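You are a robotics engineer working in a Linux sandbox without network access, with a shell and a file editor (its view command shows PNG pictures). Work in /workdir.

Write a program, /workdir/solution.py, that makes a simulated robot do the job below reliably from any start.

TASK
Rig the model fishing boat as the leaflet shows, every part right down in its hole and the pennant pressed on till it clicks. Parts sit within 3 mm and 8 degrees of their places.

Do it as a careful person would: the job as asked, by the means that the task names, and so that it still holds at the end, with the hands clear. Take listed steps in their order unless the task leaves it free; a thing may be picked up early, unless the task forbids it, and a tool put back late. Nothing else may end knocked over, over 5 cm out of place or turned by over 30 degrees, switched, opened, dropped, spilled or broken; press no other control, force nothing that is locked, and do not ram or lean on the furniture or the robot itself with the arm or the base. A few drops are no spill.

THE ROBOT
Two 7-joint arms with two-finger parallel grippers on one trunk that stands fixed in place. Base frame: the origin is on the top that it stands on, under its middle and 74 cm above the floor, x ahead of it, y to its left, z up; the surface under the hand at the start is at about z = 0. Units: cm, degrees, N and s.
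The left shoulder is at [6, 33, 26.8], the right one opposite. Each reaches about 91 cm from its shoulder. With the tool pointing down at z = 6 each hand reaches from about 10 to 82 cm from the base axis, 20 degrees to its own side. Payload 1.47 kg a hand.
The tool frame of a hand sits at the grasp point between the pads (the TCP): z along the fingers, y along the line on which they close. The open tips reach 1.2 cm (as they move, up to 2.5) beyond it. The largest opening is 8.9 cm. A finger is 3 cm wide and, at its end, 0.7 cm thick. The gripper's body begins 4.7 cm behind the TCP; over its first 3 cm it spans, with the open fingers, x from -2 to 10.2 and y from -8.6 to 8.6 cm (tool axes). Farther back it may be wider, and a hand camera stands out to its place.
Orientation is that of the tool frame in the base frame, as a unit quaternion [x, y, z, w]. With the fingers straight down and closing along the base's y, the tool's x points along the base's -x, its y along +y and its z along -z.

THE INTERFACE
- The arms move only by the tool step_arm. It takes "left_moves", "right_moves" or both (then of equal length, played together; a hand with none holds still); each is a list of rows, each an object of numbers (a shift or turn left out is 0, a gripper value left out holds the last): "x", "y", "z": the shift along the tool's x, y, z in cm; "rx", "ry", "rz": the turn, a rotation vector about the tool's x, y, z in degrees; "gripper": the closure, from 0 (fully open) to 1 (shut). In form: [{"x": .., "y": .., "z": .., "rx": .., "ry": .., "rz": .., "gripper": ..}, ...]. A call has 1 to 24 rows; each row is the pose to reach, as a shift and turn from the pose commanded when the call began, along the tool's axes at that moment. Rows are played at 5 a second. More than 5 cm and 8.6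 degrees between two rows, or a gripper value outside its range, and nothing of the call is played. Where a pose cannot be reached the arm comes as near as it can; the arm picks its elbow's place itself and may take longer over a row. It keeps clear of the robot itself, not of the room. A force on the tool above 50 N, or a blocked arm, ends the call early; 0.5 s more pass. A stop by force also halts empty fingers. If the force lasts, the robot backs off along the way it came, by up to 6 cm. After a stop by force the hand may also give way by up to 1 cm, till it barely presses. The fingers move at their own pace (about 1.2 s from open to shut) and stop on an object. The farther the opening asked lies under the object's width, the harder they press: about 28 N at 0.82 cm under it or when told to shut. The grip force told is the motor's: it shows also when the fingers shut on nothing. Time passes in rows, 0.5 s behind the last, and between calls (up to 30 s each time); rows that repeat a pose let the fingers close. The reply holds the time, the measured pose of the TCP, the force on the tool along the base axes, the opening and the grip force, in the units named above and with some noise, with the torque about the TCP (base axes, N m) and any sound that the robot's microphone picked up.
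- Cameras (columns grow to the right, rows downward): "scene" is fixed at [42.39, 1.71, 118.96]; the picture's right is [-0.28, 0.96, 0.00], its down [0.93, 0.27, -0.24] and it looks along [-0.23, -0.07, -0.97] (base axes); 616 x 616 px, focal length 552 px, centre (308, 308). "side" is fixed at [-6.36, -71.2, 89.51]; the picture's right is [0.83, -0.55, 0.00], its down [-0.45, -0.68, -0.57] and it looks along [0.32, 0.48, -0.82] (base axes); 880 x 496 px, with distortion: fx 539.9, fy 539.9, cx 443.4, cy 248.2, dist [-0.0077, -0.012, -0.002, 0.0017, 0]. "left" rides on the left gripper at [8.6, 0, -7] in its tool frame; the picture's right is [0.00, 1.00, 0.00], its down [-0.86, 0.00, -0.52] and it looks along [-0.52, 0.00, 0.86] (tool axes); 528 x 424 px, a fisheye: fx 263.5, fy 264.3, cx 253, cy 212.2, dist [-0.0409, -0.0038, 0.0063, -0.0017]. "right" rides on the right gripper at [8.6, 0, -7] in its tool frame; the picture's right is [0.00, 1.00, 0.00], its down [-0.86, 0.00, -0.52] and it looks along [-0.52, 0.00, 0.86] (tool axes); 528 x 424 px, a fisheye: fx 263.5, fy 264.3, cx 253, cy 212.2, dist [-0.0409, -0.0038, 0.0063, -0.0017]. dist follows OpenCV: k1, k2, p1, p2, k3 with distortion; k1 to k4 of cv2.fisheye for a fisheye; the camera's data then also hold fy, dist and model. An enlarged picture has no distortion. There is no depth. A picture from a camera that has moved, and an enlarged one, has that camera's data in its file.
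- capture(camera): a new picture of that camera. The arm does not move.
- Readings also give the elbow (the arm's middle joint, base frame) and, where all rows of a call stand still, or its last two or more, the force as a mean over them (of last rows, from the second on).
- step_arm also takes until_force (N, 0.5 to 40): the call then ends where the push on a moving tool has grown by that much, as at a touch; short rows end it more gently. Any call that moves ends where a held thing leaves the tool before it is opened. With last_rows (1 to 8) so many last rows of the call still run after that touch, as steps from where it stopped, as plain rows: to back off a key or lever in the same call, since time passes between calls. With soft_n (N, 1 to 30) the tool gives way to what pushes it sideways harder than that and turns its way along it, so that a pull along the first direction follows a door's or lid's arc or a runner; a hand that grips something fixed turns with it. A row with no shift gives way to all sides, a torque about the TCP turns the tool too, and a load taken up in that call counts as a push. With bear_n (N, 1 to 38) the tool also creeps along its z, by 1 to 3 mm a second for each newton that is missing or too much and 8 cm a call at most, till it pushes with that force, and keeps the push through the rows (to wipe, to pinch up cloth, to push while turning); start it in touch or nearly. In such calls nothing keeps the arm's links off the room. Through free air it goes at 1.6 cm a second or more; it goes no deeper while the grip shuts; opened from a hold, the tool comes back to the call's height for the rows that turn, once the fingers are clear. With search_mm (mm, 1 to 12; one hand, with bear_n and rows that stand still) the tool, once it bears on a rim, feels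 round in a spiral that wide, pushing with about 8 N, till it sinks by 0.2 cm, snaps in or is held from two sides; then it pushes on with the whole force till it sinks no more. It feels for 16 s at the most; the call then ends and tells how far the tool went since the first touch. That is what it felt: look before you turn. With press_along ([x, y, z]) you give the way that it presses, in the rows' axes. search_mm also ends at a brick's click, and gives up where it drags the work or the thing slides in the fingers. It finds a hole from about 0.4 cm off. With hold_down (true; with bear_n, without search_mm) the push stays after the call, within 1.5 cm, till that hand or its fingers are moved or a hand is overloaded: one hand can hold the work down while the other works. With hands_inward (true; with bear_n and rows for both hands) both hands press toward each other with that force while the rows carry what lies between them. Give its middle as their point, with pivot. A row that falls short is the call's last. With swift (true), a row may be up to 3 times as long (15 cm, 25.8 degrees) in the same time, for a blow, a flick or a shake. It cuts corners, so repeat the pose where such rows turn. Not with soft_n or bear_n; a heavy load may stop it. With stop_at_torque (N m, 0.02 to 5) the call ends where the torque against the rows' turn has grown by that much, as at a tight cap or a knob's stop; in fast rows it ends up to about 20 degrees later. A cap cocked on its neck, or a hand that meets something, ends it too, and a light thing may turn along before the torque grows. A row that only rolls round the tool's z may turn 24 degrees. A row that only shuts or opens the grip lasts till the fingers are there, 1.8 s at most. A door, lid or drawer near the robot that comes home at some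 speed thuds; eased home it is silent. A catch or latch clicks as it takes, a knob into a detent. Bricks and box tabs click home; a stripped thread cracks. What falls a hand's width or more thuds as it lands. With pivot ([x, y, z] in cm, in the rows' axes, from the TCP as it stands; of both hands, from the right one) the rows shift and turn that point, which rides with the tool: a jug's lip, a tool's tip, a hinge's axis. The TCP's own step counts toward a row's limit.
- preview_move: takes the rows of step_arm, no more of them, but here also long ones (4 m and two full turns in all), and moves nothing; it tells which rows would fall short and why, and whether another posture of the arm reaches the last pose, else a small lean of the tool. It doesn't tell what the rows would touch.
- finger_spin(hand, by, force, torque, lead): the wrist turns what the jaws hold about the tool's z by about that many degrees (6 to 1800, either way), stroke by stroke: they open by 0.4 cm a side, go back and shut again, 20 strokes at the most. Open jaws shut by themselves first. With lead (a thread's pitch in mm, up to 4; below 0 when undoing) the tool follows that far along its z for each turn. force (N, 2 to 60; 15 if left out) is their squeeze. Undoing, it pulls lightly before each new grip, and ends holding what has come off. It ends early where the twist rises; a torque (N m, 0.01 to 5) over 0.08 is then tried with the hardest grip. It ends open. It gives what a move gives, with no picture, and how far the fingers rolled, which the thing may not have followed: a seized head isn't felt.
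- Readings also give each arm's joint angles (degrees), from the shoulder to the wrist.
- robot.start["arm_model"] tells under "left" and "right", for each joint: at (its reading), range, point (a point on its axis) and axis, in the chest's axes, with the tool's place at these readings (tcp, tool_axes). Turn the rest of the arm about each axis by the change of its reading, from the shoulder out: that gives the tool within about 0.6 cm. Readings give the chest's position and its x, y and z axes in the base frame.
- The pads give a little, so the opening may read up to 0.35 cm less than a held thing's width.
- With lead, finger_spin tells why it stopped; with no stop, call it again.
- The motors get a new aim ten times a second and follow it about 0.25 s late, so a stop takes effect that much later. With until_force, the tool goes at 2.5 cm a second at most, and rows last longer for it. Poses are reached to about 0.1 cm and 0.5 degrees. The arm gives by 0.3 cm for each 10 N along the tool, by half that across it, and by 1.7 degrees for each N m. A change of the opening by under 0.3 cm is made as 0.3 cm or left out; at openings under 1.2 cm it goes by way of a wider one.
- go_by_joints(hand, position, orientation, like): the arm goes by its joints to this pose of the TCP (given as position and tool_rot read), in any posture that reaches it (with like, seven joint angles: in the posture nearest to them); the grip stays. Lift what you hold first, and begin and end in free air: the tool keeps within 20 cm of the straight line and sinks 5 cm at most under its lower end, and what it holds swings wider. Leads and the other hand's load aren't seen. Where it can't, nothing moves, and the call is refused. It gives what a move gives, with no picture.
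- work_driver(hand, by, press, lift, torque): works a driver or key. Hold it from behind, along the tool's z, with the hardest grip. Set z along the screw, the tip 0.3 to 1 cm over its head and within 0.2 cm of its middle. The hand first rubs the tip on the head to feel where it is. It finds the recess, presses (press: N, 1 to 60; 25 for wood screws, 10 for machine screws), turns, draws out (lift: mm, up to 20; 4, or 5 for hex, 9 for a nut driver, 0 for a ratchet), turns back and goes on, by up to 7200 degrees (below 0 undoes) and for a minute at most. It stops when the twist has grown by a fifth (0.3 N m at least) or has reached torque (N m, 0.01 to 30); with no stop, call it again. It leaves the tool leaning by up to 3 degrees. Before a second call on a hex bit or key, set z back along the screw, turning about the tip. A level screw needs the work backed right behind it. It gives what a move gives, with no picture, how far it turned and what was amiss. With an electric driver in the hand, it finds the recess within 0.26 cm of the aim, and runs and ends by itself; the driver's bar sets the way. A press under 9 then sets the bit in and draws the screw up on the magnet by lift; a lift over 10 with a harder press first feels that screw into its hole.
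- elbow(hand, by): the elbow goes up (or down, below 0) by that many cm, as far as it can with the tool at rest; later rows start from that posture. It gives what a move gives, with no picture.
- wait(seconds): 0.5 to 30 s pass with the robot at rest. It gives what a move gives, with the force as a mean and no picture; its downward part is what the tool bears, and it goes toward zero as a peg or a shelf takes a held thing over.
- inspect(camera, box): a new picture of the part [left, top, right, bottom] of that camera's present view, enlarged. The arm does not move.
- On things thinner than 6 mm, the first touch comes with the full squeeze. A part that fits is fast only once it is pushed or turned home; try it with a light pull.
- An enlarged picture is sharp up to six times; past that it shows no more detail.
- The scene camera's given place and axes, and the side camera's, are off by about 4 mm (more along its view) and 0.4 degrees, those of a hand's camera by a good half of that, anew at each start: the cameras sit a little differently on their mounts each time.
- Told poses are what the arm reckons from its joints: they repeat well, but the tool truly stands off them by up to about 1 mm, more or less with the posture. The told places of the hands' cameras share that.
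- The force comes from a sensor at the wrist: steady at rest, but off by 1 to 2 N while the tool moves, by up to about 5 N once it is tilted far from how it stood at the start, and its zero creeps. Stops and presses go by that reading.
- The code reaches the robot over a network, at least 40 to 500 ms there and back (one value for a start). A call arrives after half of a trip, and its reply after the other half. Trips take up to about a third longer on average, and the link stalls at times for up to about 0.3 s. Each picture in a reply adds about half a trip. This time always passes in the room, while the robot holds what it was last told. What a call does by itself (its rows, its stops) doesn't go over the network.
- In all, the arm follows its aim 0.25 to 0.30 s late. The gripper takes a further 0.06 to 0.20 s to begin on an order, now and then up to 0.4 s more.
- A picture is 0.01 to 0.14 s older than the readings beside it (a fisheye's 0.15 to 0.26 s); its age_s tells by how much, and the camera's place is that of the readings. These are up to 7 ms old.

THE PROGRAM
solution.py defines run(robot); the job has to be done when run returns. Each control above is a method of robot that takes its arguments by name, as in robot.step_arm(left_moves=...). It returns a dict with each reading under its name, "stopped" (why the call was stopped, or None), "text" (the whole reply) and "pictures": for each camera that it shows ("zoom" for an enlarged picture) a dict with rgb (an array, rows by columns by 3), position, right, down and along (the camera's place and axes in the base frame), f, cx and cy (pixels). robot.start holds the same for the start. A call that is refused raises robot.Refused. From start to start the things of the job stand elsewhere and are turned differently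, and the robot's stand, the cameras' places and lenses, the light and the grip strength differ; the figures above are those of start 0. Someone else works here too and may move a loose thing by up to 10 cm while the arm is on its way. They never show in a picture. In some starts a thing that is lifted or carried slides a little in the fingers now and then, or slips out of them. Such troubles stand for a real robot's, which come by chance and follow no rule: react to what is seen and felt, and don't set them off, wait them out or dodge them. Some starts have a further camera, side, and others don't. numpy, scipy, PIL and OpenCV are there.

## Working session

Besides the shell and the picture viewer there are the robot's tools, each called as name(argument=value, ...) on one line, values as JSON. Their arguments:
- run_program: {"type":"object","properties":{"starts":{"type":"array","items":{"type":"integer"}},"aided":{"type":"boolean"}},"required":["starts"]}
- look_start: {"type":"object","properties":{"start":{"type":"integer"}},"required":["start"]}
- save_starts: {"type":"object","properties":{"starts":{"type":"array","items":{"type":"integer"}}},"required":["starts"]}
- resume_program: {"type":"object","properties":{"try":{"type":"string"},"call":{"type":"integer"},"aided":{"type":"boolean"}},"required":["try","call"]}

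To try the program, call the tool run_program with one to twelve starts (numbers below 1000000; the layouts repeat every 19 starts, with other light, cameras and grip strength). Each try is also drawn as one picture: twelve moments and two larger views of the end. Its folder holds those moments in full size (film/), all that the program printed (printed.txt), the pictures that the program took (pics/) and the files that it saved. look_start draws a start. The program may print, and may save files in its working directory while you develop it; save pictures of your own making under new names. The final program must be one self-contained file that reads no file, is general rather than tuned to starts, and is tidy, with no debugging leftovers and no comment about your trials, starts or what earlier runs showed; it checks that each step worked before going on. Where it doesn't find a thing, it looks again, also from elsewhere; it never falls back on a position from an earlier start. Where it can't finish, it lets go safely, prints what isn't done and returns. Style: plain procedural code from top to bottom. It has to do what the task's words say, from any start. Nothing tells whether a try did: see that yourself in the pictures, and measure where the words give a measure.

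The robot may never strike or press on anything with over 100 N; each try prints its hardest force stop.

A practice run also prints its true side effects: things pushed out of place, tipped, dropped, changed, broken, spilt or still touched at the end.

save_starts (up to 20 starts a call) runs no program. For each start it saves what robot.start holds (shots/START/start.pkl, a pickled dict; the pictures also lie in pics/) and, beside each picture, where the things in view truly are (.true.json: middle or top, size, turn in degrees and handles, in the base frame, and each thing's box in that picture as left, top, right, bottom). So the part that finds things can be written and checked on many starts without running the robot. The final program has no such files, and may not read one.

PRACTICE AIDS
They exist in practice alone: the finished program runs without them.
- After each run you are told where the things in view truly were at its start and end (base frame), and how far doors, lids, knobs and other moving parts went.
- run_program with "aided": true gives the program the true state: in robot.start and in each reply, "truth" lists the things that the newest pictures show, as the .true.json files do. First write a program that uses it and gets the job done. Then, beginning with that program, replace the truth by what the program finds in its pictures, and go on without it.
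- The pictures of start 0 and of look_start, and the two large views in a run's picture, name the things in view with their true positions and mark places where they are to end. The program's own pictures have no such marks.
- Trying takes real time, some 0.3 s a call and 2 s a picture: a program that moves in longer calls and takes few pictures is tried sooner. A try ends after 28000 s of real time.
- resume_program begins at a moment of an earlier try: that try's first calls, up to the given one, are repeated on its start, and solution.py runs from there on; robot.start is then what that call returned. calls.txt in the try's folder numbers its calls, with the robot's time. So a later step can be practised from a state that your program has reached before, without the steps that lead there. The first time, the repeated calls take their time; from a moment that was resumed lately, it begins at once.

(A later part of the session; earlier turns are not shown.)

```bash
cd /workdir && cat src/a_geometry.py src/b_models.py
```

```text
import functools
import time

import numpy as np
import cv2
from scipy import ndimage
from scipy.sparse.csgraph import dijkstra
from scipy.spatial import ConvexHull, cKDTree
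from scipy.spatial.transform import Rotation

# ---------------------------------------------------------------- poses (4 x 4, cm)

EX, EY, EZ = np.eye(3)


def pose(point=(0, 0, 0), axes=np.eye(3)):
    T = np.eye(4)
    T[:3, :3] = axes
    T[:3, 3] = point
    return T


def turn(axis, degrees):
    return cv2.Rodrigues(np.asarray(axis, float) * np.radians(degrees))[0]


def turn_vector(axes):
    return Rotation.from_matrix(axes).as_rotvec(degrees=True)


def turn_angle(axes):
    return np.degrees(np.arccos(np.clip((np.trace(axes[:3, :3]) - 1) / 2, -1, 1)))


def inverse(T):
    return pose(-T[:3, 3] @ T[:3, :3], T[:3, :3].T)


def apply(T, points):
    return np.asarray(points) @ T[:3, :3].T + T[:3, 3]


def shifted(T, shift):
    return pose(T[:3, 3] + shift, T[:3, :3])


def twist(change):
    """The pose for a shift (cm) and a rotation vector (radians)."""
    return pose(change[:3], cv2.Rodrigues(np.array(change[3:], float))[0])


def unit(v):
    return v / (np.linalg.norm(v, axis=-1, keepdims=True) + 1e-12)


def heading(T):
    return np.degrees(np.arctan2(T[1, 0], T[0, 0]))


def blend(A, B, share):
    """The pose at that share of the straight way from A to B."""
    return pose(A[:3, 3] + (B[:3, 3] - A[:3, 3]) * share,
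                A[:3, :3] @ turn(turn_vector(A[:3, :3].T @ B[:3, :3]), share))


# ---------------------------------------------------------------- shapes made of convex solids


def span(size):
    return (-size / 2, size / 2) if np.isscalar(size) else size


def box(x, y, z, bevel=0.0):
    """Corners of a box; each side is a length about zero or a (low, high) pair."""
    corners = np.array([(a, b, c) for a in span(x) for b in span(y) for c in span(z)], float)
    if not bevel:
        return corners
    inward = np.sign(corners.mean(0) - corners) * bevel
    return np.vstack([corners + inward * (1 - axis) for axis in np.eye(3)])


def lathe(profile, at=(0, 0, 0), axes=np.eye(3), sides=20):
    """Corners of a round solid from (radius, height) pairs."""
    angles = np.arange(sides) * 2 * np.pi / sides
    rings = [(r * np.cos(a), r * np.sin(a), z) for r, z in profile for a in angles]
    return apply(pose(at, axes), rings)


def rod(start, end, radius, sides=12):
    along = unit(np.subtract(end, start))
    across = unit(np.cross(along, EY if abs(along[1]) < 0.9 else EX))
    axes = np.array([across, np.cross(along, across), along]).T
    length = np.linalg.norm(np.subtract(end, start))
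    return lathe([(radius, 0), (radius, length)], start, axes, sides)


def plate(outline, thickness):
    """Corners of a flat solid from its outline in x and z."""
    return np.array([(x, y, z) for x, z in outline for y in span(thickness)], float)


def peg(x, y, length, at=(0, 0, 0)):
    """A square peg with a tapered end; a negative length points down."""
    shaft = box(x, y, (0, length - 0.2 * np.sign(length)))
    return np.vstack([shaft, box(x - 0.2, y - 0.2, (length, length))[::2]]) + at


def thin(points, spacing):
    """One of the points from each cell of a grid."""
    cells = np.round(points / spacing) @ (1, 1e3, 1e6)
    return points[np.unique(cells, return_index=True)[1]]


def shape(*solids):
    """Join (colour, corners) pairs into one shape with its edges, faces and surface dots."""
    corners, planes, first_plane, ends, normals, owner, facets = [], [], [], [], [], [], []
    for number, (_, points) in enumerate(solids):
        skin = ConvexHull(points)
        faces = skin.equations
        for i, (triangle, neighbours) in enumerate(zip(skin.simplices, skin.neighbors)):
            facets.append((points[triangle], faces[i, :3], number))
            for k, j in enumerate(neighbours):
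                if i < j and faces[i, :3] @ faces[j, :3] < 0.99999:
                    ends.append(np.delete(triangle, k) + len(corners))
                    normals.append((faces[i, :3], faces[j, :3]))
                    owner.append(number)
        first_plane.append(len(planes))
        planes.extend(np.unique(np.round(faces, 5), axis=0))
        corners.extend(points)
    corners, planes = np.array(corners), np.array(planes)
    triangles, facing, source = map(np.array, zip(*facets))
    sides = triangles[:, 1:] - triangles[:, :1]
    areas = np.linalg.norm(np.cross(sides[:, 0], sides[:, 1]), axis=1) / 2
    chance = np.random.default_rng(0)
    count = int(np.clip(areas.sum() * 40, 2000, 15000))
    drawn = chance.choice(len(areas), count, p=areas / areas.sum())
    dots = np.einsum("nk,nkj->nj", chance.dirichlet((1, 1, 1), count), triangles[drawn])
    beyond = (dots + facing[drawn] * 0.002) @ planes[:, :3].T + planes[:, 3]
    outside = np.maximum.reduceat(beyond, first_plane, axis=1).min(1) > 0
    dots, drawn = dots[outside], drawn[outside]
    middle = (corners.min(0) + corners.max(0)) / 2
    return dict(solids=solids, corners=corners, planes=planes, first_plane=first_plane,
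                ends=np.array(ends), normals=np.array(normals), owner=np.array(owner),
                colours=np.array([colour for colour, _ in solids]),
                dots=dots, dot_normals=facing[drawn], dot_owner=source[drawn],
                area=areas.sum() * outside.mean(), middle=middle,
                radius=np.linalg.norm(corners - middle, axis=1).max(),
                crust=thin(np.vstack([corners, dots]), 0.25 if areas.sum() < 400 else 0.5))


def ray_hits(body, eye, targets):
    """For each ray and solid: the share of the way to the target at which it enters, or inf."""
    planes = body["planes"]
    slope = (targets - eye) @ planes[:, :3].T + 1e-12
    share = -(planes[:, :3] @ eye + planes[:, 3]) / slope
    enter = np.maximum.reduceat(np.where(slope < 0, share, 0), body["first_plane"], axis=1)
    leave = np.minimum.reduceat(np.where(slope > 0, share, np.inf), body["first_plane"], axis=1)
    return np.where(enter < leave, enter, np.inf)


# ---------------------------------------------------------------- the kit and what stands around it
# A part's origin lies on the axis of its peg or socket, level with the face it sits on; x is forward.


def spot(x, y, size):
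    """The dark mouth of a round (diameter) or square (two sides) hole."""
    if np.isscalar(size):
        return "dark", lathe([(size / 2, -0.01), (size / 2, 0.008)], (x, y, 0), sides=16)
    return "dark", box(*size, (-0.01, 0.008)) + (x, y, 0)


def round_peg(radius, length):
    return lathe([(radius, 0), (radius, 0.2 - length), (radius - 0.1, -length)])


def collar(radius, height):
    return lathe([(radius, 0), (radius, height - 0.06), (radius - 0.06, height)])


def deck_plan(inset, low, high):
    """Corners of a slab with the outline of the deck, drawn in by the inset."""
    half = (3.38, 4.1, 4.69, 5.14, 5.46, 5.64, 5.68, 5.57, 5.2, 4.53, 3.53, 2.14, 0.44)
    along = np.linspace(-16.5, 16.5, 13)
    half = half - inset * np.hypot(1, np.gradient(half, along))
    along[0] += inset * 0.9 - 0.15
    return np.array([(x, side * y, z) for x, y in zip(along, half) for side in (-1, 1) for z in (low, high)])


def gaff_rig(colour, tack, clew, throat, peak, boom, spar):
    """Boom, gaff and cloth of a four-cornered sail."""
    return (("brown", rod((0, 0, tack), (boom, 0, clew[1]), spar)),
            ("brown", rod((0, 0, throat), (peak[0], 0, peak[1]), spar - 0.035)),
            (colour, plate([(0, tack), clew, peak, (0, throat)], 0.2)))


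def finger_layer(half, base, tip, rounding, inner, outer):
    side = [(half, base), (half, tip - rounding), (half - 0.3 * rounding, tip - 0.3 * rounding),
            (half - rounding, tip)]
    return "black", plate(side + [(-x, z) for x, z in side], (inner, outer))


HOLES = {"rudder": (0.72, 0.72), "mizzen": (0.82, 0.82), "deckhouse": (1.62, 2.42), "hatch": (2.82, 3.22),
         "mainsail": (1.02, 1.02), "windlass": (0.72, 2.02), "jib": (2.02, 0.82), "cask": 0.82, "pole": 0.62}

# In the leaflet's order: what each part goes on, and where.
SEATS = {
    "rudder": ("hull", pose((-15.3, 0, 0))),
    "tiller": ("rudder", pose((-2.1, 0, 1.2))),
    "deckhouse": ("hull", pose((-7.1, 0, 0))),
    "hatch": ("hull", pose((-1.7, 0, 0))),
    "cask": ("hull", pose((-3.9, -3.9, 0))),
    "windlass": ("hull", pose((7.9, 0, 0))),
    "mizzen": ("hull", pose((-10.9, 0, 0))),
    "mainsail": ("hull", pose((3.5, 0, 0))),
    "jib": ("hull", pose((12.1, 0, 0))),
    "pole 1": ("hull", pose((3.5, -3.8, 0))),
    "pole 2": ("hull", pose((3.5, 3.8, 0))),
    "pennant": ("mainsail", pose((0, 0, 18.3)))}

# The slot that each part has in its rack.
SLOTS = {
    "rudder": ("sail_rack", pose((6.55, -8, 4.6))),
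    "mizzen": ("sail_rack", pose((7, -2.5, 0), turn(EY, -2))),
    "mainsail": ("sail_rack", pose((7, 8.5, 0), turn(EY, -2))),
    "jib": ("sail_rack", pose((-0.8, 3, 0))),
    "pole 1": ("sail_rack", pose((-6, -8, 0))),
    "pole 2": ("sail_rack", pose((-6, -2.5, 0))),
    "tiller": ("fittings_rack", pose((-5.5, -7, 0))),
    "pennant": ("fittings_rack", pose((5, -7, 0))),
    "deckhouse": ("fittings_rack", pose((-3.9, 7.5, 0))),
    "hatch": ("fittings_rack", pose((4, 7.5, 0))),
    "windlass": ("fittings_rack", pose((-3.9, 0, 0))),
    "cask": ("fittings_rack", pose((4, 0, 0)))}
FITTINGS = ("deckhouse", "hatch", "windlass", "cask")

DECK_HOLES = [spot(*T[:2, 3], HOLES[name.split()[0]]) for name, (on, T) in SEATS.items() if on == "hull"]

SHAPES = {
    "hull": shape(("any", deck_plan(0.1, -8, -0.3)), ("white", deck_plan(0, -0.05, 0)),
                  ("wood", deck_plan(0.35, -0.1, 0.004)), *DECK_HOLES),
    "holes": shape(*DECK_HOLES),
    "sail_rack": shape(("wood", box(19, 21, (-2.4, 0), 0.06))),
    "fittings_rack": shape(("wood", box(14, 21, (-2.4, 0), 0.06)),
                           *[spot(*SLOTS[name][1][:2, 3], HOLES[name]) for name in FITTINGS]),
    "rudder": shape(("white", box((-2.8, 0.6), 1.2, (0, 1.2), 0.07)), ("white", peg(0.8, 0.8, 1.7, (-2.1, 0, 1))),
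                    ("red", peg(0.7, 0.7, -1.4)), ("red", box((-2.8, -1.5), 0.58, (-6.6, 0.1))),
                    ("red", plate([(-2.8, -1.2), (-4.57, -4), (-4.57, -6.6), (-1.5, -6.6), (-1.5, -1.2)], 0.58))),
    "tiller": shape(*[("dark", box(1.8, side, (0, 1.3))) for side in ((0.41, 0.9), (-0.9, -0.41))],
                    *[("dark", box(side, 1.8, (0, 1.3))) for side in ((0.41, 0.9), (-0.9, -0.41))],
                    ("black", box(0.82, 0.82, (1.28, 1.304))), ("dark", box((0.5, 5), 0.6, (0, 1.1), 0.13))),
    "deckhouse": shape(("red", box(3.6, 4, (2.2, 2.6), 0.09)), ("white", box(3.2, 3.6, (0, 2.3), 0.05)),
                       ("white", peg(1.6, 2.4, -1.2)),
                       *[("black", rod((x, -1.82, 1.3), (x, 1.82, 1.3), 0.3)) for x in (-0.7, 0.7)]),
    "hatch": shape(("green", box(3.6, 4, (0, 1.37), 0.07)), ("green", peg(2.8, 3.2, -1)),
                   *[("wood", box(x, 4.05, (1.35, 1.41))) for x in ((0.85, 1.25), (-1.25, -0.85))]),
    "cask": shape(("brown", lathe([(0.8, 0), (0.89, 0.7), (0.93, 1.2), (0.89, 1.7), (0.8, 2.4)])),
                  ("brown", round_peg(0.4, 1.2)),
                  *[("black", lathe([(0.945, z - 0.09), (0.945, z + 0.09)])) for z in (0.55, 1.85)]),
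    "windlass": shape(("black", box(1.4, 3.6, (0, 0.4), 0.04)), ("black", peg(0.7, 2, -1.2)),
                      *[("black", box(1.2, y, (0.2, 1.9), 0.06)) for y in ((1.25, 1.55), (-1.55, -1.25))],
                      *[("yellow", lathe([(0.48, 0), (0.6, y)], (0, 0, 1.15), turn(EX, 90), 12))
                        for y in (1.25, -1.25)]),
    "mizzen": shape(("white", collar(0.75, 0.5)), ("brown", lathe([(0.385, 0.1), (0.315, 13.5)])),
                    ("brown", peg(0.8, 0.8, -1.8)), *gaff_rig("yellow", 4.4, (-7.5, 4.8), 9, (-4.6, 12.2), -7.8, 0.2)),
    "mainsail": shape(("white", collar(0.85, 0.5)), ("brown", lathe([(0.485, 0.1), (0.415, 18.3)])),
                      ("brown", peg(1, 1, -1.8)), ("brown", lathe([(0.25, 18), (0.25, 19.3), (0.15, 19.5)])),
                      *gaff_rig("red", 4.6, (-12.2, 5), 12.3, (-7.55, 16.6), -12.5, 0.24)),
    "jib": shape(("brown", box(3, 1.4, (0, 1.3), 0.06)), ("brown", peg(2, 0.8, -1.8)),
                 ("brown", rod((0, 0, 0.68), (8.2, 0, 1.05), 0.29)),
                 ("white", plate([(-3.56, 3.32), (-6.21, 14.42), (7.62, 1.15)], 0.2))),
    "pole": shape(("wood", collar(0.54, 0.4)), ("wood", lathe([(0.4, 0.1), (0.34, 14)])),
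                  ("white", lathe([(0.335, 14), (0.285, 16.5)])), ("wood", round_peg(0.3, 1.8))),
    "pennant": shape(("yellow", lathe([(0.645, 0), (0.645, 1.55), (0.3, 1.95)])),
                     ("blue", plate([(-3.6, 1), (-0.5, 0.28), (-0.5, 1.72)], 0.16))),
    "bottle": shape(("juice", lathe([(2.6, 0), (2.6, 9.8), (2.3, 11.3), (1.5, 13)])),
                    ("any", lathe([(1.5, 13), (1.5, 16.5)]))),
    "leaflet": shape(("white", plate([(0, 0.6), (13.9, 26.5), (14.1, 26.4), (0.2, 0.5)], 42)),
                     ("any", plate([(0.4, 0), (14.1, 26), (19.3, 0)], 41.6))),
    "clutter": shape(("any", box((-12, 45), (-16, -6), (0, 17))), ("any", box((-12, 45), (-80, -16), (0, 25))),
                     ("any", box((27, 45), (-16, -6), (0, 27)))),
    "foot": shape(("any", lathe([(6.4, 0), (6.4, 1.5)])), ("any", lathe([(4.8, 0), (4.8, 20)]))),
    "post": shape(("any", lathe([(4.8, 0), (4.8, 12)])), ("any", box((-11, 6), 6, (9, 12)))),
    "finger": shape(finger_layer(1.46, -3.65, -0.04, 0.26, 0, 0.19), finger_layer(1.6, -4, 0, 0.26, 0.19, 0.69),
                    finger_layer(0.79, -4.3, -0.78, 0.47, 0.69, 1.39), ("any", box(3.4, (0.1, 4.4), (-9, -3.4)))),
    "palm": shape(("any", np.vstack([box(4, 10, (-5, -4.7)), box(7.6, 10, (-15, -9))])))}

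# Where the pads may take a part: the point between them, the headings of the line on which
# they close, the part's width there, and how much less that grip is liked.
ACROSS, LENGTHWISE, ANY_WAY = (90, 270), (0, 180), range(0, 360, 30)
GRIPS = {
    "rudder": [((-0.9, 0, 0.95), ACROSS, 1.2, 0), ((-1.1, 0, 0.9), LENGTHWISE, 3.4, 1)],
    "tiller": [((0, 0, 0.95), ACROSS, 1.8, 0)] + [((2.05, y, 0.7), LENGTHWISE, 5.9, 2) for y in (-0.35, 0.35)],
    "deckhouse": [((0, 0, 2.4), LENGTHWISE, 3.6, 0), ((0, 0, 2.4), ACROSS, 4, 0)],
    "hatch": [((0, 0, 0.95), LENGTHWISE, 3.6, 0), ((0, 0, 0.95), ACROSS, 4.05, 0)],
    "cask": [((0, 0, 1.4), ANY_WAY, 1.89, 0)],
    "windlass": [((0, 0, 1.7), ACROSS, 3.1, 0), ((0, 0, 1.7), LENGTHWISE, 1.2, 1)],
    "mizzen": [((0, 0, 10), ACROSS, 0.7, 0), ((0, 0, 12.6), ANY_WAY, 0.67, 0.4)],
    "mainsail": [((0, 0, 15.8), ACROSS, 0.88, 0), ((0, 0, 17), ANY_WAY, 0.87, 0.3)],
    "jib": [((0, 0, 0.95), ACROSS, 1.4, 0), ((0, 0, 6.6), ACROSS, 0.2, 0)]
    + [((0, y, 0.7), LENGTHWISE, 3, 2) for y in (-0.62, 0.62)],
    "pole": [((0, 0, 12.8), ANY_WAY, 0.72, 0), ((0, 0, 14.8), ANY_WAY, 0.7, 0.3)],
    "pennant": [((0, 0, 1.3), ACROSS, 1.29, 0), ((0, 0, 1.3), (60, 120, 240, 300), 1.29, 0.5)]
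    + [((-1.48, y, 1), LENGTHWISE, 4.25, 2) for y in (-0.2, 0.2)]}

# How far each part goes in from the first touch.
STROKES = {"rudder": 1.4, "tiller": 1.5, "deckhouse": 1.2, "hatch": 1.0, "cask": 1.2, "windlass": 1.2,
           "mizzen": 1.8, "mainsail": 1.8, "jib": 1.8, "pole": 1.8, "pennant": 1.2}

TOPS = ("hull", "fittings_rack", "sail_rack")
ROUND = ("cask", "pole", "bottle")
REVERSIBLE = ("deckhouse", "hatch", "windlass")


def kind(name):
    return name.split()[0]


def same_turns(name, every=30):
    """The turns about its own axis under which a thing looks and fits the same."""
    every = every if kind(name) in ROUND else 180 if name in REVERSIBLE else 360
    return [pose(axes=turn(EZ, angle)) for angle in range(0, 360, every)]


@functools.cache
def rest_poses(name):
    """The ways in which a thing can rest on a level top at z = 0, with its middle over the origin."""
    body = SHAPES[kind(name)]
    downs = [-EZ]
    if name in SEATS:
        centre = body["dots"].mean(0)
        faces = ConvexHull(body["corners"]).equations
        heights = -(faces[:, :3] @ centre + faces[:, 3])
        downs = []
        for down in faces[np.argsort(heights), :3]:
            nudged = down + 0.07 * unit(np.cross(down, lathe([(1, 0.4), (1, -0.4)], sides=6)))
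            met = faces[np.argmax(nudged @ faces[:, :3].T / heights, axis=1), :3]
            twins = np.array([T[:3, :3] @ down for T in same_turns(name, 6)])
            if (met @ twins.T).max(1).min() > 0.99 and all((twins @ known).max() < 0.97 for known in downs):
                downs.append(down)
    poses = []
    for down in downs:
        if kind(name) in ROUND:
            down = np.array([0, np.hypot(*down[:2]), down[2]])
        axes = turn(unit(np.cross(down + 1e-9, -EZ)), np.degrees(np.arccos(np.clip(-down[2], -1, 1))))
        x, y, _ = axes @ body["middle"]
        poses.append(pose((-x, -y, (body["corners"] @ down).max()), axes))
    return poses
```

```bash
cd /workdir && cat src/c_arms.py src/d_motion.py
```

```text
# ---------------------------------------------------------------- the arms and the room they need

HANDS = ("left", "right")
OTHER = {"left": "right", "right": "left"}
MIRROR = {"left": np.array([1.0, -1, 1]), "right": np.ones(3)}
WIDEST = 8.87
CAMERA = pose((8.6, 0, -7), turn(EY, -31.15) @ turn(EZ, 90))

# The right arm stretched upright, from its shoulder; the left one is its mirror image.
JOINTS = np.array([(0, 0, 0), (0, 0, 0), (0, 0, 0), (5.25, 0, 29.3),
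                   (-2.5, 0, 63.55), (-2.5, 0, 63.55), (-10.1, 0, 88.23)])
LOWEST = np.array([-163, -104, -163, 40, -163, -83, -160])
HIGHEST = np.array([163, 106, 163, 174, 163, 166, 160])
PARKED = np.array([-150.0, -8, 80, 84, 0, 90, 0])
# Balls that cover the links: link, x, y, z, radius.
LINK_BALLS = np.array([
    (1, 0, 7, 0, 5.8), (1, 0, 8, 6, 5), (1, 0, 7, 11, 5.5), (1, 0, 1, 11, 5.5), (1, 0, 0, 17, 4.8),
    (2, 1, 0, 23, 4.8), (2, 5.25, 3, 29.3, 5.3), (2, 5.25, -2, 29.3, 5),
    (3, 5.25, -7, 29.3, 5.3), (3, 1, -8, 33, 4.5), (3, -2.5, -6.5, 37, 5), (3, -2.5, 0, 38, 5),
    (3, -2.5, 0, 43, 4.6), (4, -2.5, 0, 48, 4.6), (4, -2.5, -4, 53, 4), (4, -2.5, -6, 58, 3.8),
    (4, -2.5, -4.5, 63.5, 4.6), (5, -2.5, 1.5, 63.5, 4.8), (5, -9.5, 0, 59.5, 4.3),
    (5, -10.1, 0, 65, 4.3)])
UPPER_ARM, FOREARM, WRIST, HAND = slice(0, 5), slice(5, 15), slice(15, None), slice(21, None)
FOOT_BALLS = np.array([(0, 0, -25, 6.3), (0, 0, -19, 5), (0, 0, -13, 5), (0, 0, -7, 5), (0, 0, 0, 5.7)])
POST_BALLS = np.array([(0, 0, 3, 5.5), (0, 0, 9, 5.5), (4, 0, 10, 3), (-7, 0, 10, 5), (-9.5, 1, 79, 8)]
                      + [(0.5 - 0.207 * z, 0, z, 3) for z in range(14, 76, 3)])

now = {}       # the robot, its newest reply, and what is known about each hand
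places = {}    # the pose of each thing that has been found and is not in a hand


def tip_reach(width):
    """How far the finger tips stand beyond the TCP at that opening."""
    return np.sqrt(5.5 ** 2 - (width / 2 - 0.89) ** 2) - 2.9


def both_sides(balls):
    return np.vstack([balls, np.multiply(balls, (1, -1, 1, 1))])


def rough_hand(width):
    """A few large balls that cover the gripper, in the tool frame."""
    y, z = width / 2, tip_reach(width)
    body = [(0, 0, -18, 4.8), (0, 0, -12.5, 4.5), (9.2, 0, -8.4, 2.2), (6, 0, -10.8, 2.4)]
    side = [(0, y + 0.4, z - 1.4, 1.9), (0, y + 0.9, z - 4, 2), (0, 3.2 + 0.35 * width, z - 7, 2.5),
            (0, 2.2, -7.6, 3.3)]
    return np.vstack([body, both_sides(side)])


def fine_hand(width):
    """Many small balls that follow the fingers closely and the rest of the gripper with room to spare."""
    y, z = width / 2, tip_reach(width)
    side = [(x, y + 0.33, z - 0.33 - 0.7 * i, 0.33) for x in np.linspace(-1.27, 1.27, 5) for i in range(6)]
    side += [(x, y + 0.8, z - 1.35 - 0.9 * i, 0.58) for x in (-0.3, 0.3) for i in range(4)]
    for x in (-0.9, 0.9):
        side += [(x, y + 1.2, z - 4.7, 1.15), (x, y + 2.7, z - 6.1, 1.6)]
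        side += [(x, across, -6.1, 1.7) for across in (0.7, 2.2, 3.7)]
    side += [(0, 3.8 + 0.35 * width, z - 7.2, 2.3), (0, 2.2, -9, 3.6)]
    body = [(0, 0, -18, 5.4), (0, 0, -15, 5), (0, 0, -12, 4.9),
            (9.3, 0, -8.3, 2.5), (7.3, 0, -10, 2.4), (5.2, 0, -11.3, 2.4)]
    return np.vstack([body, both_sides(side)])


def carried(balls, T):
    return np.column_stack([apply(T, balls[:, :3]), balls[:, 3]])


def hinge(degrees, joint):
    """Rotation matrices for angles of a joint; the even joints turn about z, the odd ones about y."""
    c, s = np.cos(np.radians(degrees)), np.sin(np.radians(degrees))
    i, j, k = (2, 0, 1) if joint % 2 else (0, 1, 2)
    axes = np.zeros((len(c), 3, 3))
    axes[:, i, i], axes[:, j, j], axes[:, j, i], axes[:, i, j], axes[:, k, k] = c, c, s, -s, 1
    return axes


def link_frames(hand, postures):
    """Axes (mirrored for the left arm) and joint points of all links in each posture."""
    postures = np.atleast_2d(postures)
    axes, points = np.empty((len(postures), 7, 3, 3)), np.empty((len(postures), 7, 3))
    frame, point = np.diag(MIRROR[hand]), now[hand]["shoulder"]
    for joint in range(7):
        point = point + frame @ (JOINTS[joint] - JOINTS[max(joint - 1, 0)])
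        frame = frame @ hinge(postures[:, joint], joint)
        axes[:, joint], points[:, joint] = frame, point
    return axes, points


def tool_at(hand, posture):
    axes, points = link_frames(hand, posture)
    return pose(points[0, 6], axes[0, 6] * MIRROR[hand] * (-1, -1, 1))


def postures_for(hand, T):
    """A spread of the postures within the joints' range that put the tool at T."""
    roll = np.tile(np.arange(-160.0, 161, 5), 2)
    flange = MIRROR[hand][:, None] * T[:3, :3] * MIRROR[hand] * (-1, -1, 1)
    last = flange @ hinge(-roll, 6)
    wrist = MIRROR[hand] * (T[:3, 3] - now[hand]["shoulder"]) - last @ (JOINTS[6] - JOINTS[5])
    upper, fore = JOINTS[3], JOINTS[4] - JOINTS[3]
    bend = ((wrist ** 2).sum(1) - upper @ upper - fore @ fore) / (2 * np.sqrt((upper @ upper) * (fore @ fore)))
    elbow = np.degrees(np.arccos(bend.clip(-1, 1)) + np.arccos(unit(upper) @ unit(fore)))
    before = -fore - upper @ hinge(elbow, 3)
    after = -np.einsum("nji,nj->ni", last, wrist)
    sine = -after[:, 1] / before[:, 0]
    swing = np.arcsin(sine.clip(-1, 1))
    swing[len(roll) // 2:] = np.pi - swing[len(roll) // 2:]
    nod = np.arctan2(before[:, 0] * np.cos(swing), before[:, 2]) - np.arctan2(after[:, 0], after[:, 2])
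    outer = np.column_stack([elbow, np.degrees(swing), np.degrees(nod), roll])
    ball = last @ (hinge(outer[:, 0], 3) @ hinge(outer[:, 1], 4) @ hinge(outer[:, 2], 5)).transpose(0, 2, 1)
    inner = np.degrees([np.arctan2(ball[:, 1, 2], ball[:, 0, 2]), np.arccos(ball[:, 2, 2].clip(-1, 1)),
                        np.arctan2(ball[:, 2, 1], -ball[:, 2, 0])]).T
    found = np.hstack([inner, outer])[(abs(bend) < 1) & (abs(sine) < 1)]
    found = np.vstack([found, found * (1, -1, 1, 1, 1, 1, 1) + (180, 0, 180, 0, 0, 0, 0)])
    found = (found + 180) % 360 - 180
    return found[in_range(found)]


def in_range(postures):
    return ((postures >= LOWEST) & (postures <= HIGHEST)).all(-1)


def strain(postures):
    """How awkward postures are: twisted, or near the end of a joint's range."""
    share = (2 * postures - LOWEST - HIGHEST) / (HIGHEST - LOWEST)
    return 0.6 * (share ** 10).sum(-1) + share ** 2 @ (0.5, 0.1, 0.9, 0, 0.9, 0.1, 0.1)


def follow(hand, posture, poses):
    """The postures through which the arm follows the poses with the least motion, or None."""
    way = []
    for T in poses:
        for _ in range(8):
            axes, points = (value[0] for value in link_frames(hand, posture))
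            tool = axes[6] * MIRROR[hand] * (-1, -1, 1)
            error = np.r_[(T[:3, 3] - points[6]) / 30, cv2.Rodrigues(T[:3, :3] @ tool.T)[0].ravel()]
            if error @ error < 1e-5:
                break
            spins = np.array([axes[j, :, 1] if j % 2 else axes[j, :, 2] for j in range(7)]) * MIRROR[hand][1]
            rates = np.vstack([np.cross(spins, points[6] - points).T / 30, spins.T])
            posture = posture + np.degrees(rates.T @ np.linalg.solve(rates @ rates.T + 1e-4 * np.eye(6), error))
        if error @ error >= 1e-5 or not in_range(posture):
            return None
        way.append(posture)
    return np.array(way)


def arm_balls(hand, postures, tool_balls):
    """Centres (posture, ball, xyz) and radii of the balls of the links and of the tool."""
    axes, points = link_frames(hand, postures)
    link = np.r_[LINK_BALLS[:, 0].astype(int), np.full(len(tool_balls), 6)]
    local = np.vstack([LINK_BALLS[:, 1:4] - JOINTS[link[:len(LINK_BALLS)]],
                       tool_balls[:, :3] * MIRROR[hand] * (-1, -1, 1)])
    centres = np.einsum("nbij,bj->nbi", axes[:, link], local) + points[:, link]
    return centres, np.r_[LINK_BALLS[:, 4], tool_balls[:, 3]]


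def ball_gaps(centres, radii, other_centres, other_radii):
    """For each posture, the least gap between two sets of balls."""
    squares = ((centres ** 2).sum(-1)[..., None] + (other_centres ** 2).sum(-1)[..., None, :]
               - 2 * centres @ np.swapaxes(other_centres, -1, -2))
    return (np.sqrt(abs(squares)) - radii[:, None] - other_radii).min((-1, -2))


def robot_gaps(hand, centres, radii, other_arm):
    """For each posture, the least gap to the post, to the other arm and within the arm itself."""
    feet = {side: FOOT_BALLS + np.r_[now[side]["shoulder"], 0] for side in HANDS}
    fixed = np.vstack([POST_BALLS, feet[OTHER[hand]], other_arm])
    return np.min([ball_gaps(centres, radii, fixed[:, :3], fixed[:, 3]),
                   ball_gaps(centres[:, WRIST], radii[WRIST], feet[hand][:, :3], feet[hand][:, 3]),
                   ball_gaps(centres[:, WRIST], radii[WRIST], centres[:, UPPER_ARM], radii[UPPER_ARM]),
                   ball_gaps(centres[:, HAND], radii[HAND], centres[:, FOREARM], radii[FOREARM])], axis=0)


def room_gaps(room, centres, radii, enough=5.0):
    """For each set of balls, the least gap (up to enough) to the things and the table."""
    gaps = centres[..., 2] - radii - room["floor"]
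    for group in (radii < 1, radii >= 1):
        if group.any():
            far = room["tree"].query(centres[..., group, :], distance_upper_bound=radii[group].max() + enough)[0]
            gaps[..., group] = np.minimum(gaps[..., group], far - radii[group])
    return np.minimum(gaps.min(-1), enough)


def free_gaps(hand, postures, tool_balls, room, other_arm, enough=5.0):
    """For each posture, the least gap of the whole arm to anything."""
    centres, radii = arm_balls(hand, postures, tool_balls)
    moving = slice(FOREARM.start, None)
    return np.minimum(room_gaps(room, centres[:, moving], radii[moving], enough),
                      robot_gaps(hand, centres, radii, other_arm))


def find_way(hand, first, last, tool_balls, room, other_arm):
    """Postures from first to last between which the joints may turn evenly, or None."""
    chance = np.random.default_rng(len(now["refusals"]))
    ends = free_gaps(hand, [first, last], tool_balls, room, other_arm) - 0.3
    for count, margin in ((0, 3), (150, 3), (400, 2), (800, 1.2)):
        share, raised = chance.random((2, count, 1))
        nodes = first + (last - first) * (1.4 * share - 0.2).clip(0, 1)
        nodes[:, [1, 3]] += ((-25, 75) - nodes[:, [1, 3]]) * raised ** 2
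        nodes += chance.normal(size=(count, 7)) * chance.random((count, 1)) * (10 + count / 15)
        nodes = np.vstack([first, last, nodes[in_range(nodes)]])
        keep = free_gaps(hand, nodes, tool_balls, room, other_arm) > margin + 1
        keep[:2] = True
        nodes = nodes[keep][:200]
        lengths = np.linalg.norm((nodes[:, None] - nodes) * (1, 1.5, 1, 1.2, 0.6, 0.6, 0.25), axis=2) + 10
        for _ in range(1 + count):
            before = dijkstra(lengths, indices=1, return_predecessors=True)[1]
            if before[0] < 0:
                break
            route = [0]
            while route[-1] != 1:
                route.append(before[route[-1]])
            for a, b in zip(route, route[1:]):
                steps = np.linspace(nodes[a], nodes[b], int(abs(nodes[a] - nodes[b]).max() / 2) + 2)
                eased = [gap + 0.1 * abs(steps - end).max(1) for gap, end in zip(ends, (first, last))]
                needed = np.minimum(np.min(eased, axis=0), margin)
                if (free_gaps(hand, steps, tool_balls, room, other_arm, margin) < needed).any():
                    lengths[a, b] = lengths[b, a] = 0
                    break
            else:
                return nodes[route]
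    return None


# ---------------------------------------------------------------- moving

TALLEST = 27.0    # the arms stay above this height until they have seen what stands on the table


class Trouble(Exception):
    """A step did not work."""


def note_readings(reply):
    for hand in HANDS:
        axes = Rotation.from_quat(reply[hand + "_tool_rot"]).as_matrix()
        now[hand].update(tool=pose(reply[hand + "_position"], axes),
                         posture=np.array(reply[hand + "_joint angles"]),
                         width=float(np.clip(reply[hand + "_grip_width"], 0, WIDEST)),
                         force=np.array(reply[hand + "_wrist_force"]))
    hand = holder()
    if hand and ("left the tool" in (reply["stopped"] or "") or now[hand]["width"] < 0.4 * now[hand]["bite"] - 0.1):
        raise Trouble(f"the {lose(hand)} has slipped out")
    return reply


def holder():
    return next((hand for hand in HANDS if now[hand]["holds"]), None)


def lose(hand):
    """Note that the hand no longer has its part, and where that was; gives its name."""
    arm = now[hand]
    name = arm["holds"]
    now["lost"][name] = arm["tool"] @ arm["hold"]
    arm.update(holds=None, hold=None)
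    return name


def begin(robot):
    places.clear()
    now.clear()
    now.update(robot=robot, refusals=[], floor=TALLEST, seated=[], lost={})
    for hand in HANDS:
        shoulder = np.add(robot.start["chest position"], robot.start["arm_model"][hand]["point"][0])
        now[hand] = dict(shoulder=shoulder, camera=CAMERA, holds=None, hold=None)
    note_readings(robot.start)


def step(hand, rows, **options):
    return note_readings(now["robot"].step_arm(**{hand + "_moves": rows}, **options))


def move(hand, goal, stride=2.5, **options):
    """Move the tool straight to the goal, by at most a stride in each row."""
    way = inverse(now[hand]["tool"]) @ goal
    count = int(np.clip(np.ceil(max(np.linalg.norm(way[:3, 3]) / stride, turn_angle(way) / 6)), 1, 24))
    change = np.r_[way[:3, 3], turn_vector(way[:3, :3])]
    keys = ("x", "y", "z", "rx", "ry", "rz")
    return step(hand, [dict(zip(keys, (change * (i + 1) / count).tolist())) for i in range(count)], **options)


def set_opening(hand, width):
    return step(hand, [{"gripper": float(np.clip(1 - width / WIDEST, 0, 1))}] * 2)


def room_without(*names):
    """What the arms must keep off: the table and all things but those named."""
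    crusts = [apply(T, SHAPES[kind(name)]["crust"]) for name, T in places.items() if name not in names]
    return dict(tree=cKDTree(np.vstack(crusts + [POST_BALLS[:1, :3]]), balanced_tree=False), floor=now["floor"])


def load_balls(name, hold):
    """Balls that cover a part at that pose in the hand."""
    centres = thin(SHAPES[kind(name)]["crust"], 1.6)
    return np.column_stack([apply(hold, centres), np.full(len(centres), 0.8)])


def tool_balls(hand):
    arm = now[hand]
    balls = rough_hand(arm["width"])
    return np.vstack([balls, load_balls(arm["holds"], arm["hold"])]) if arm["holds"] else balls


def standing_arm(hand, posture=None):
    """The balls of an arm that stands still, where it is or in the posture given."""
    centres, radii = arm_balls(hand, now[hand]["posture"] if posture is None else posture, tool_balls(hand))
    return np.column_stack([centres[0], radii])


def swing(hand, first, last):
    """Turn the joints evenly, in pieces that keep the tool near a straight line."""
    middle = (first + last) / 2
    a, b, c = (tool_at(hand, posture) for posture in (first, middle, last))
    if np.linalg.norm(b[:3, 3] - (a[:3, 3] + c[:3, 3]) / 2) > 12 or b[2, 3] < min(a[2, 3], c[2, 3]) - 2.5:
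        swing(hand, first, middle)
        swing(hand, middle, last)
        return
    reply = note_readings(now["robot"].go_by_joints(
        hand=hand, position=c[:3, 3].tolist(), orientation=Rotation.from_matrix(c[:3, :3]).as_quat().tolist(),
        like=last.tolist()))
    if reply["stopped"]:
        raise Trouble(f"the {hand} arm was stopped: {reply['stopped']}")


def travel(hand, posture):
    """Take the arm to that posture by a free way."""
    room = room_without()
    for _ in range(4):
        if abs(now[hand]["posture"] - posture).max() < 0.5:
            return
        way = find_way(hand, now[hand]["posture"], posture, tool_balls(hand), room, standing_arm(OTHER[hand]))
        if way is None:
            break
        try:
            for first, last in zip(way, way[1:]):
                swing(hand, first, last)
            return
        except now["robot"].Refused as refusal:
            now["refusals"].append(refusal)
    raise Trouble(f"the {hand} arm finds no way")


def park(hand):
    if abs(now[hand]["posture"] - PARKED).max() > 10:
        travel(hand, PARKED)


def go(hand, posture):
    """Clear the other arm away and take this one to the posture."""
    park(OTHER[hand])
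    travel(hand, posture)
```

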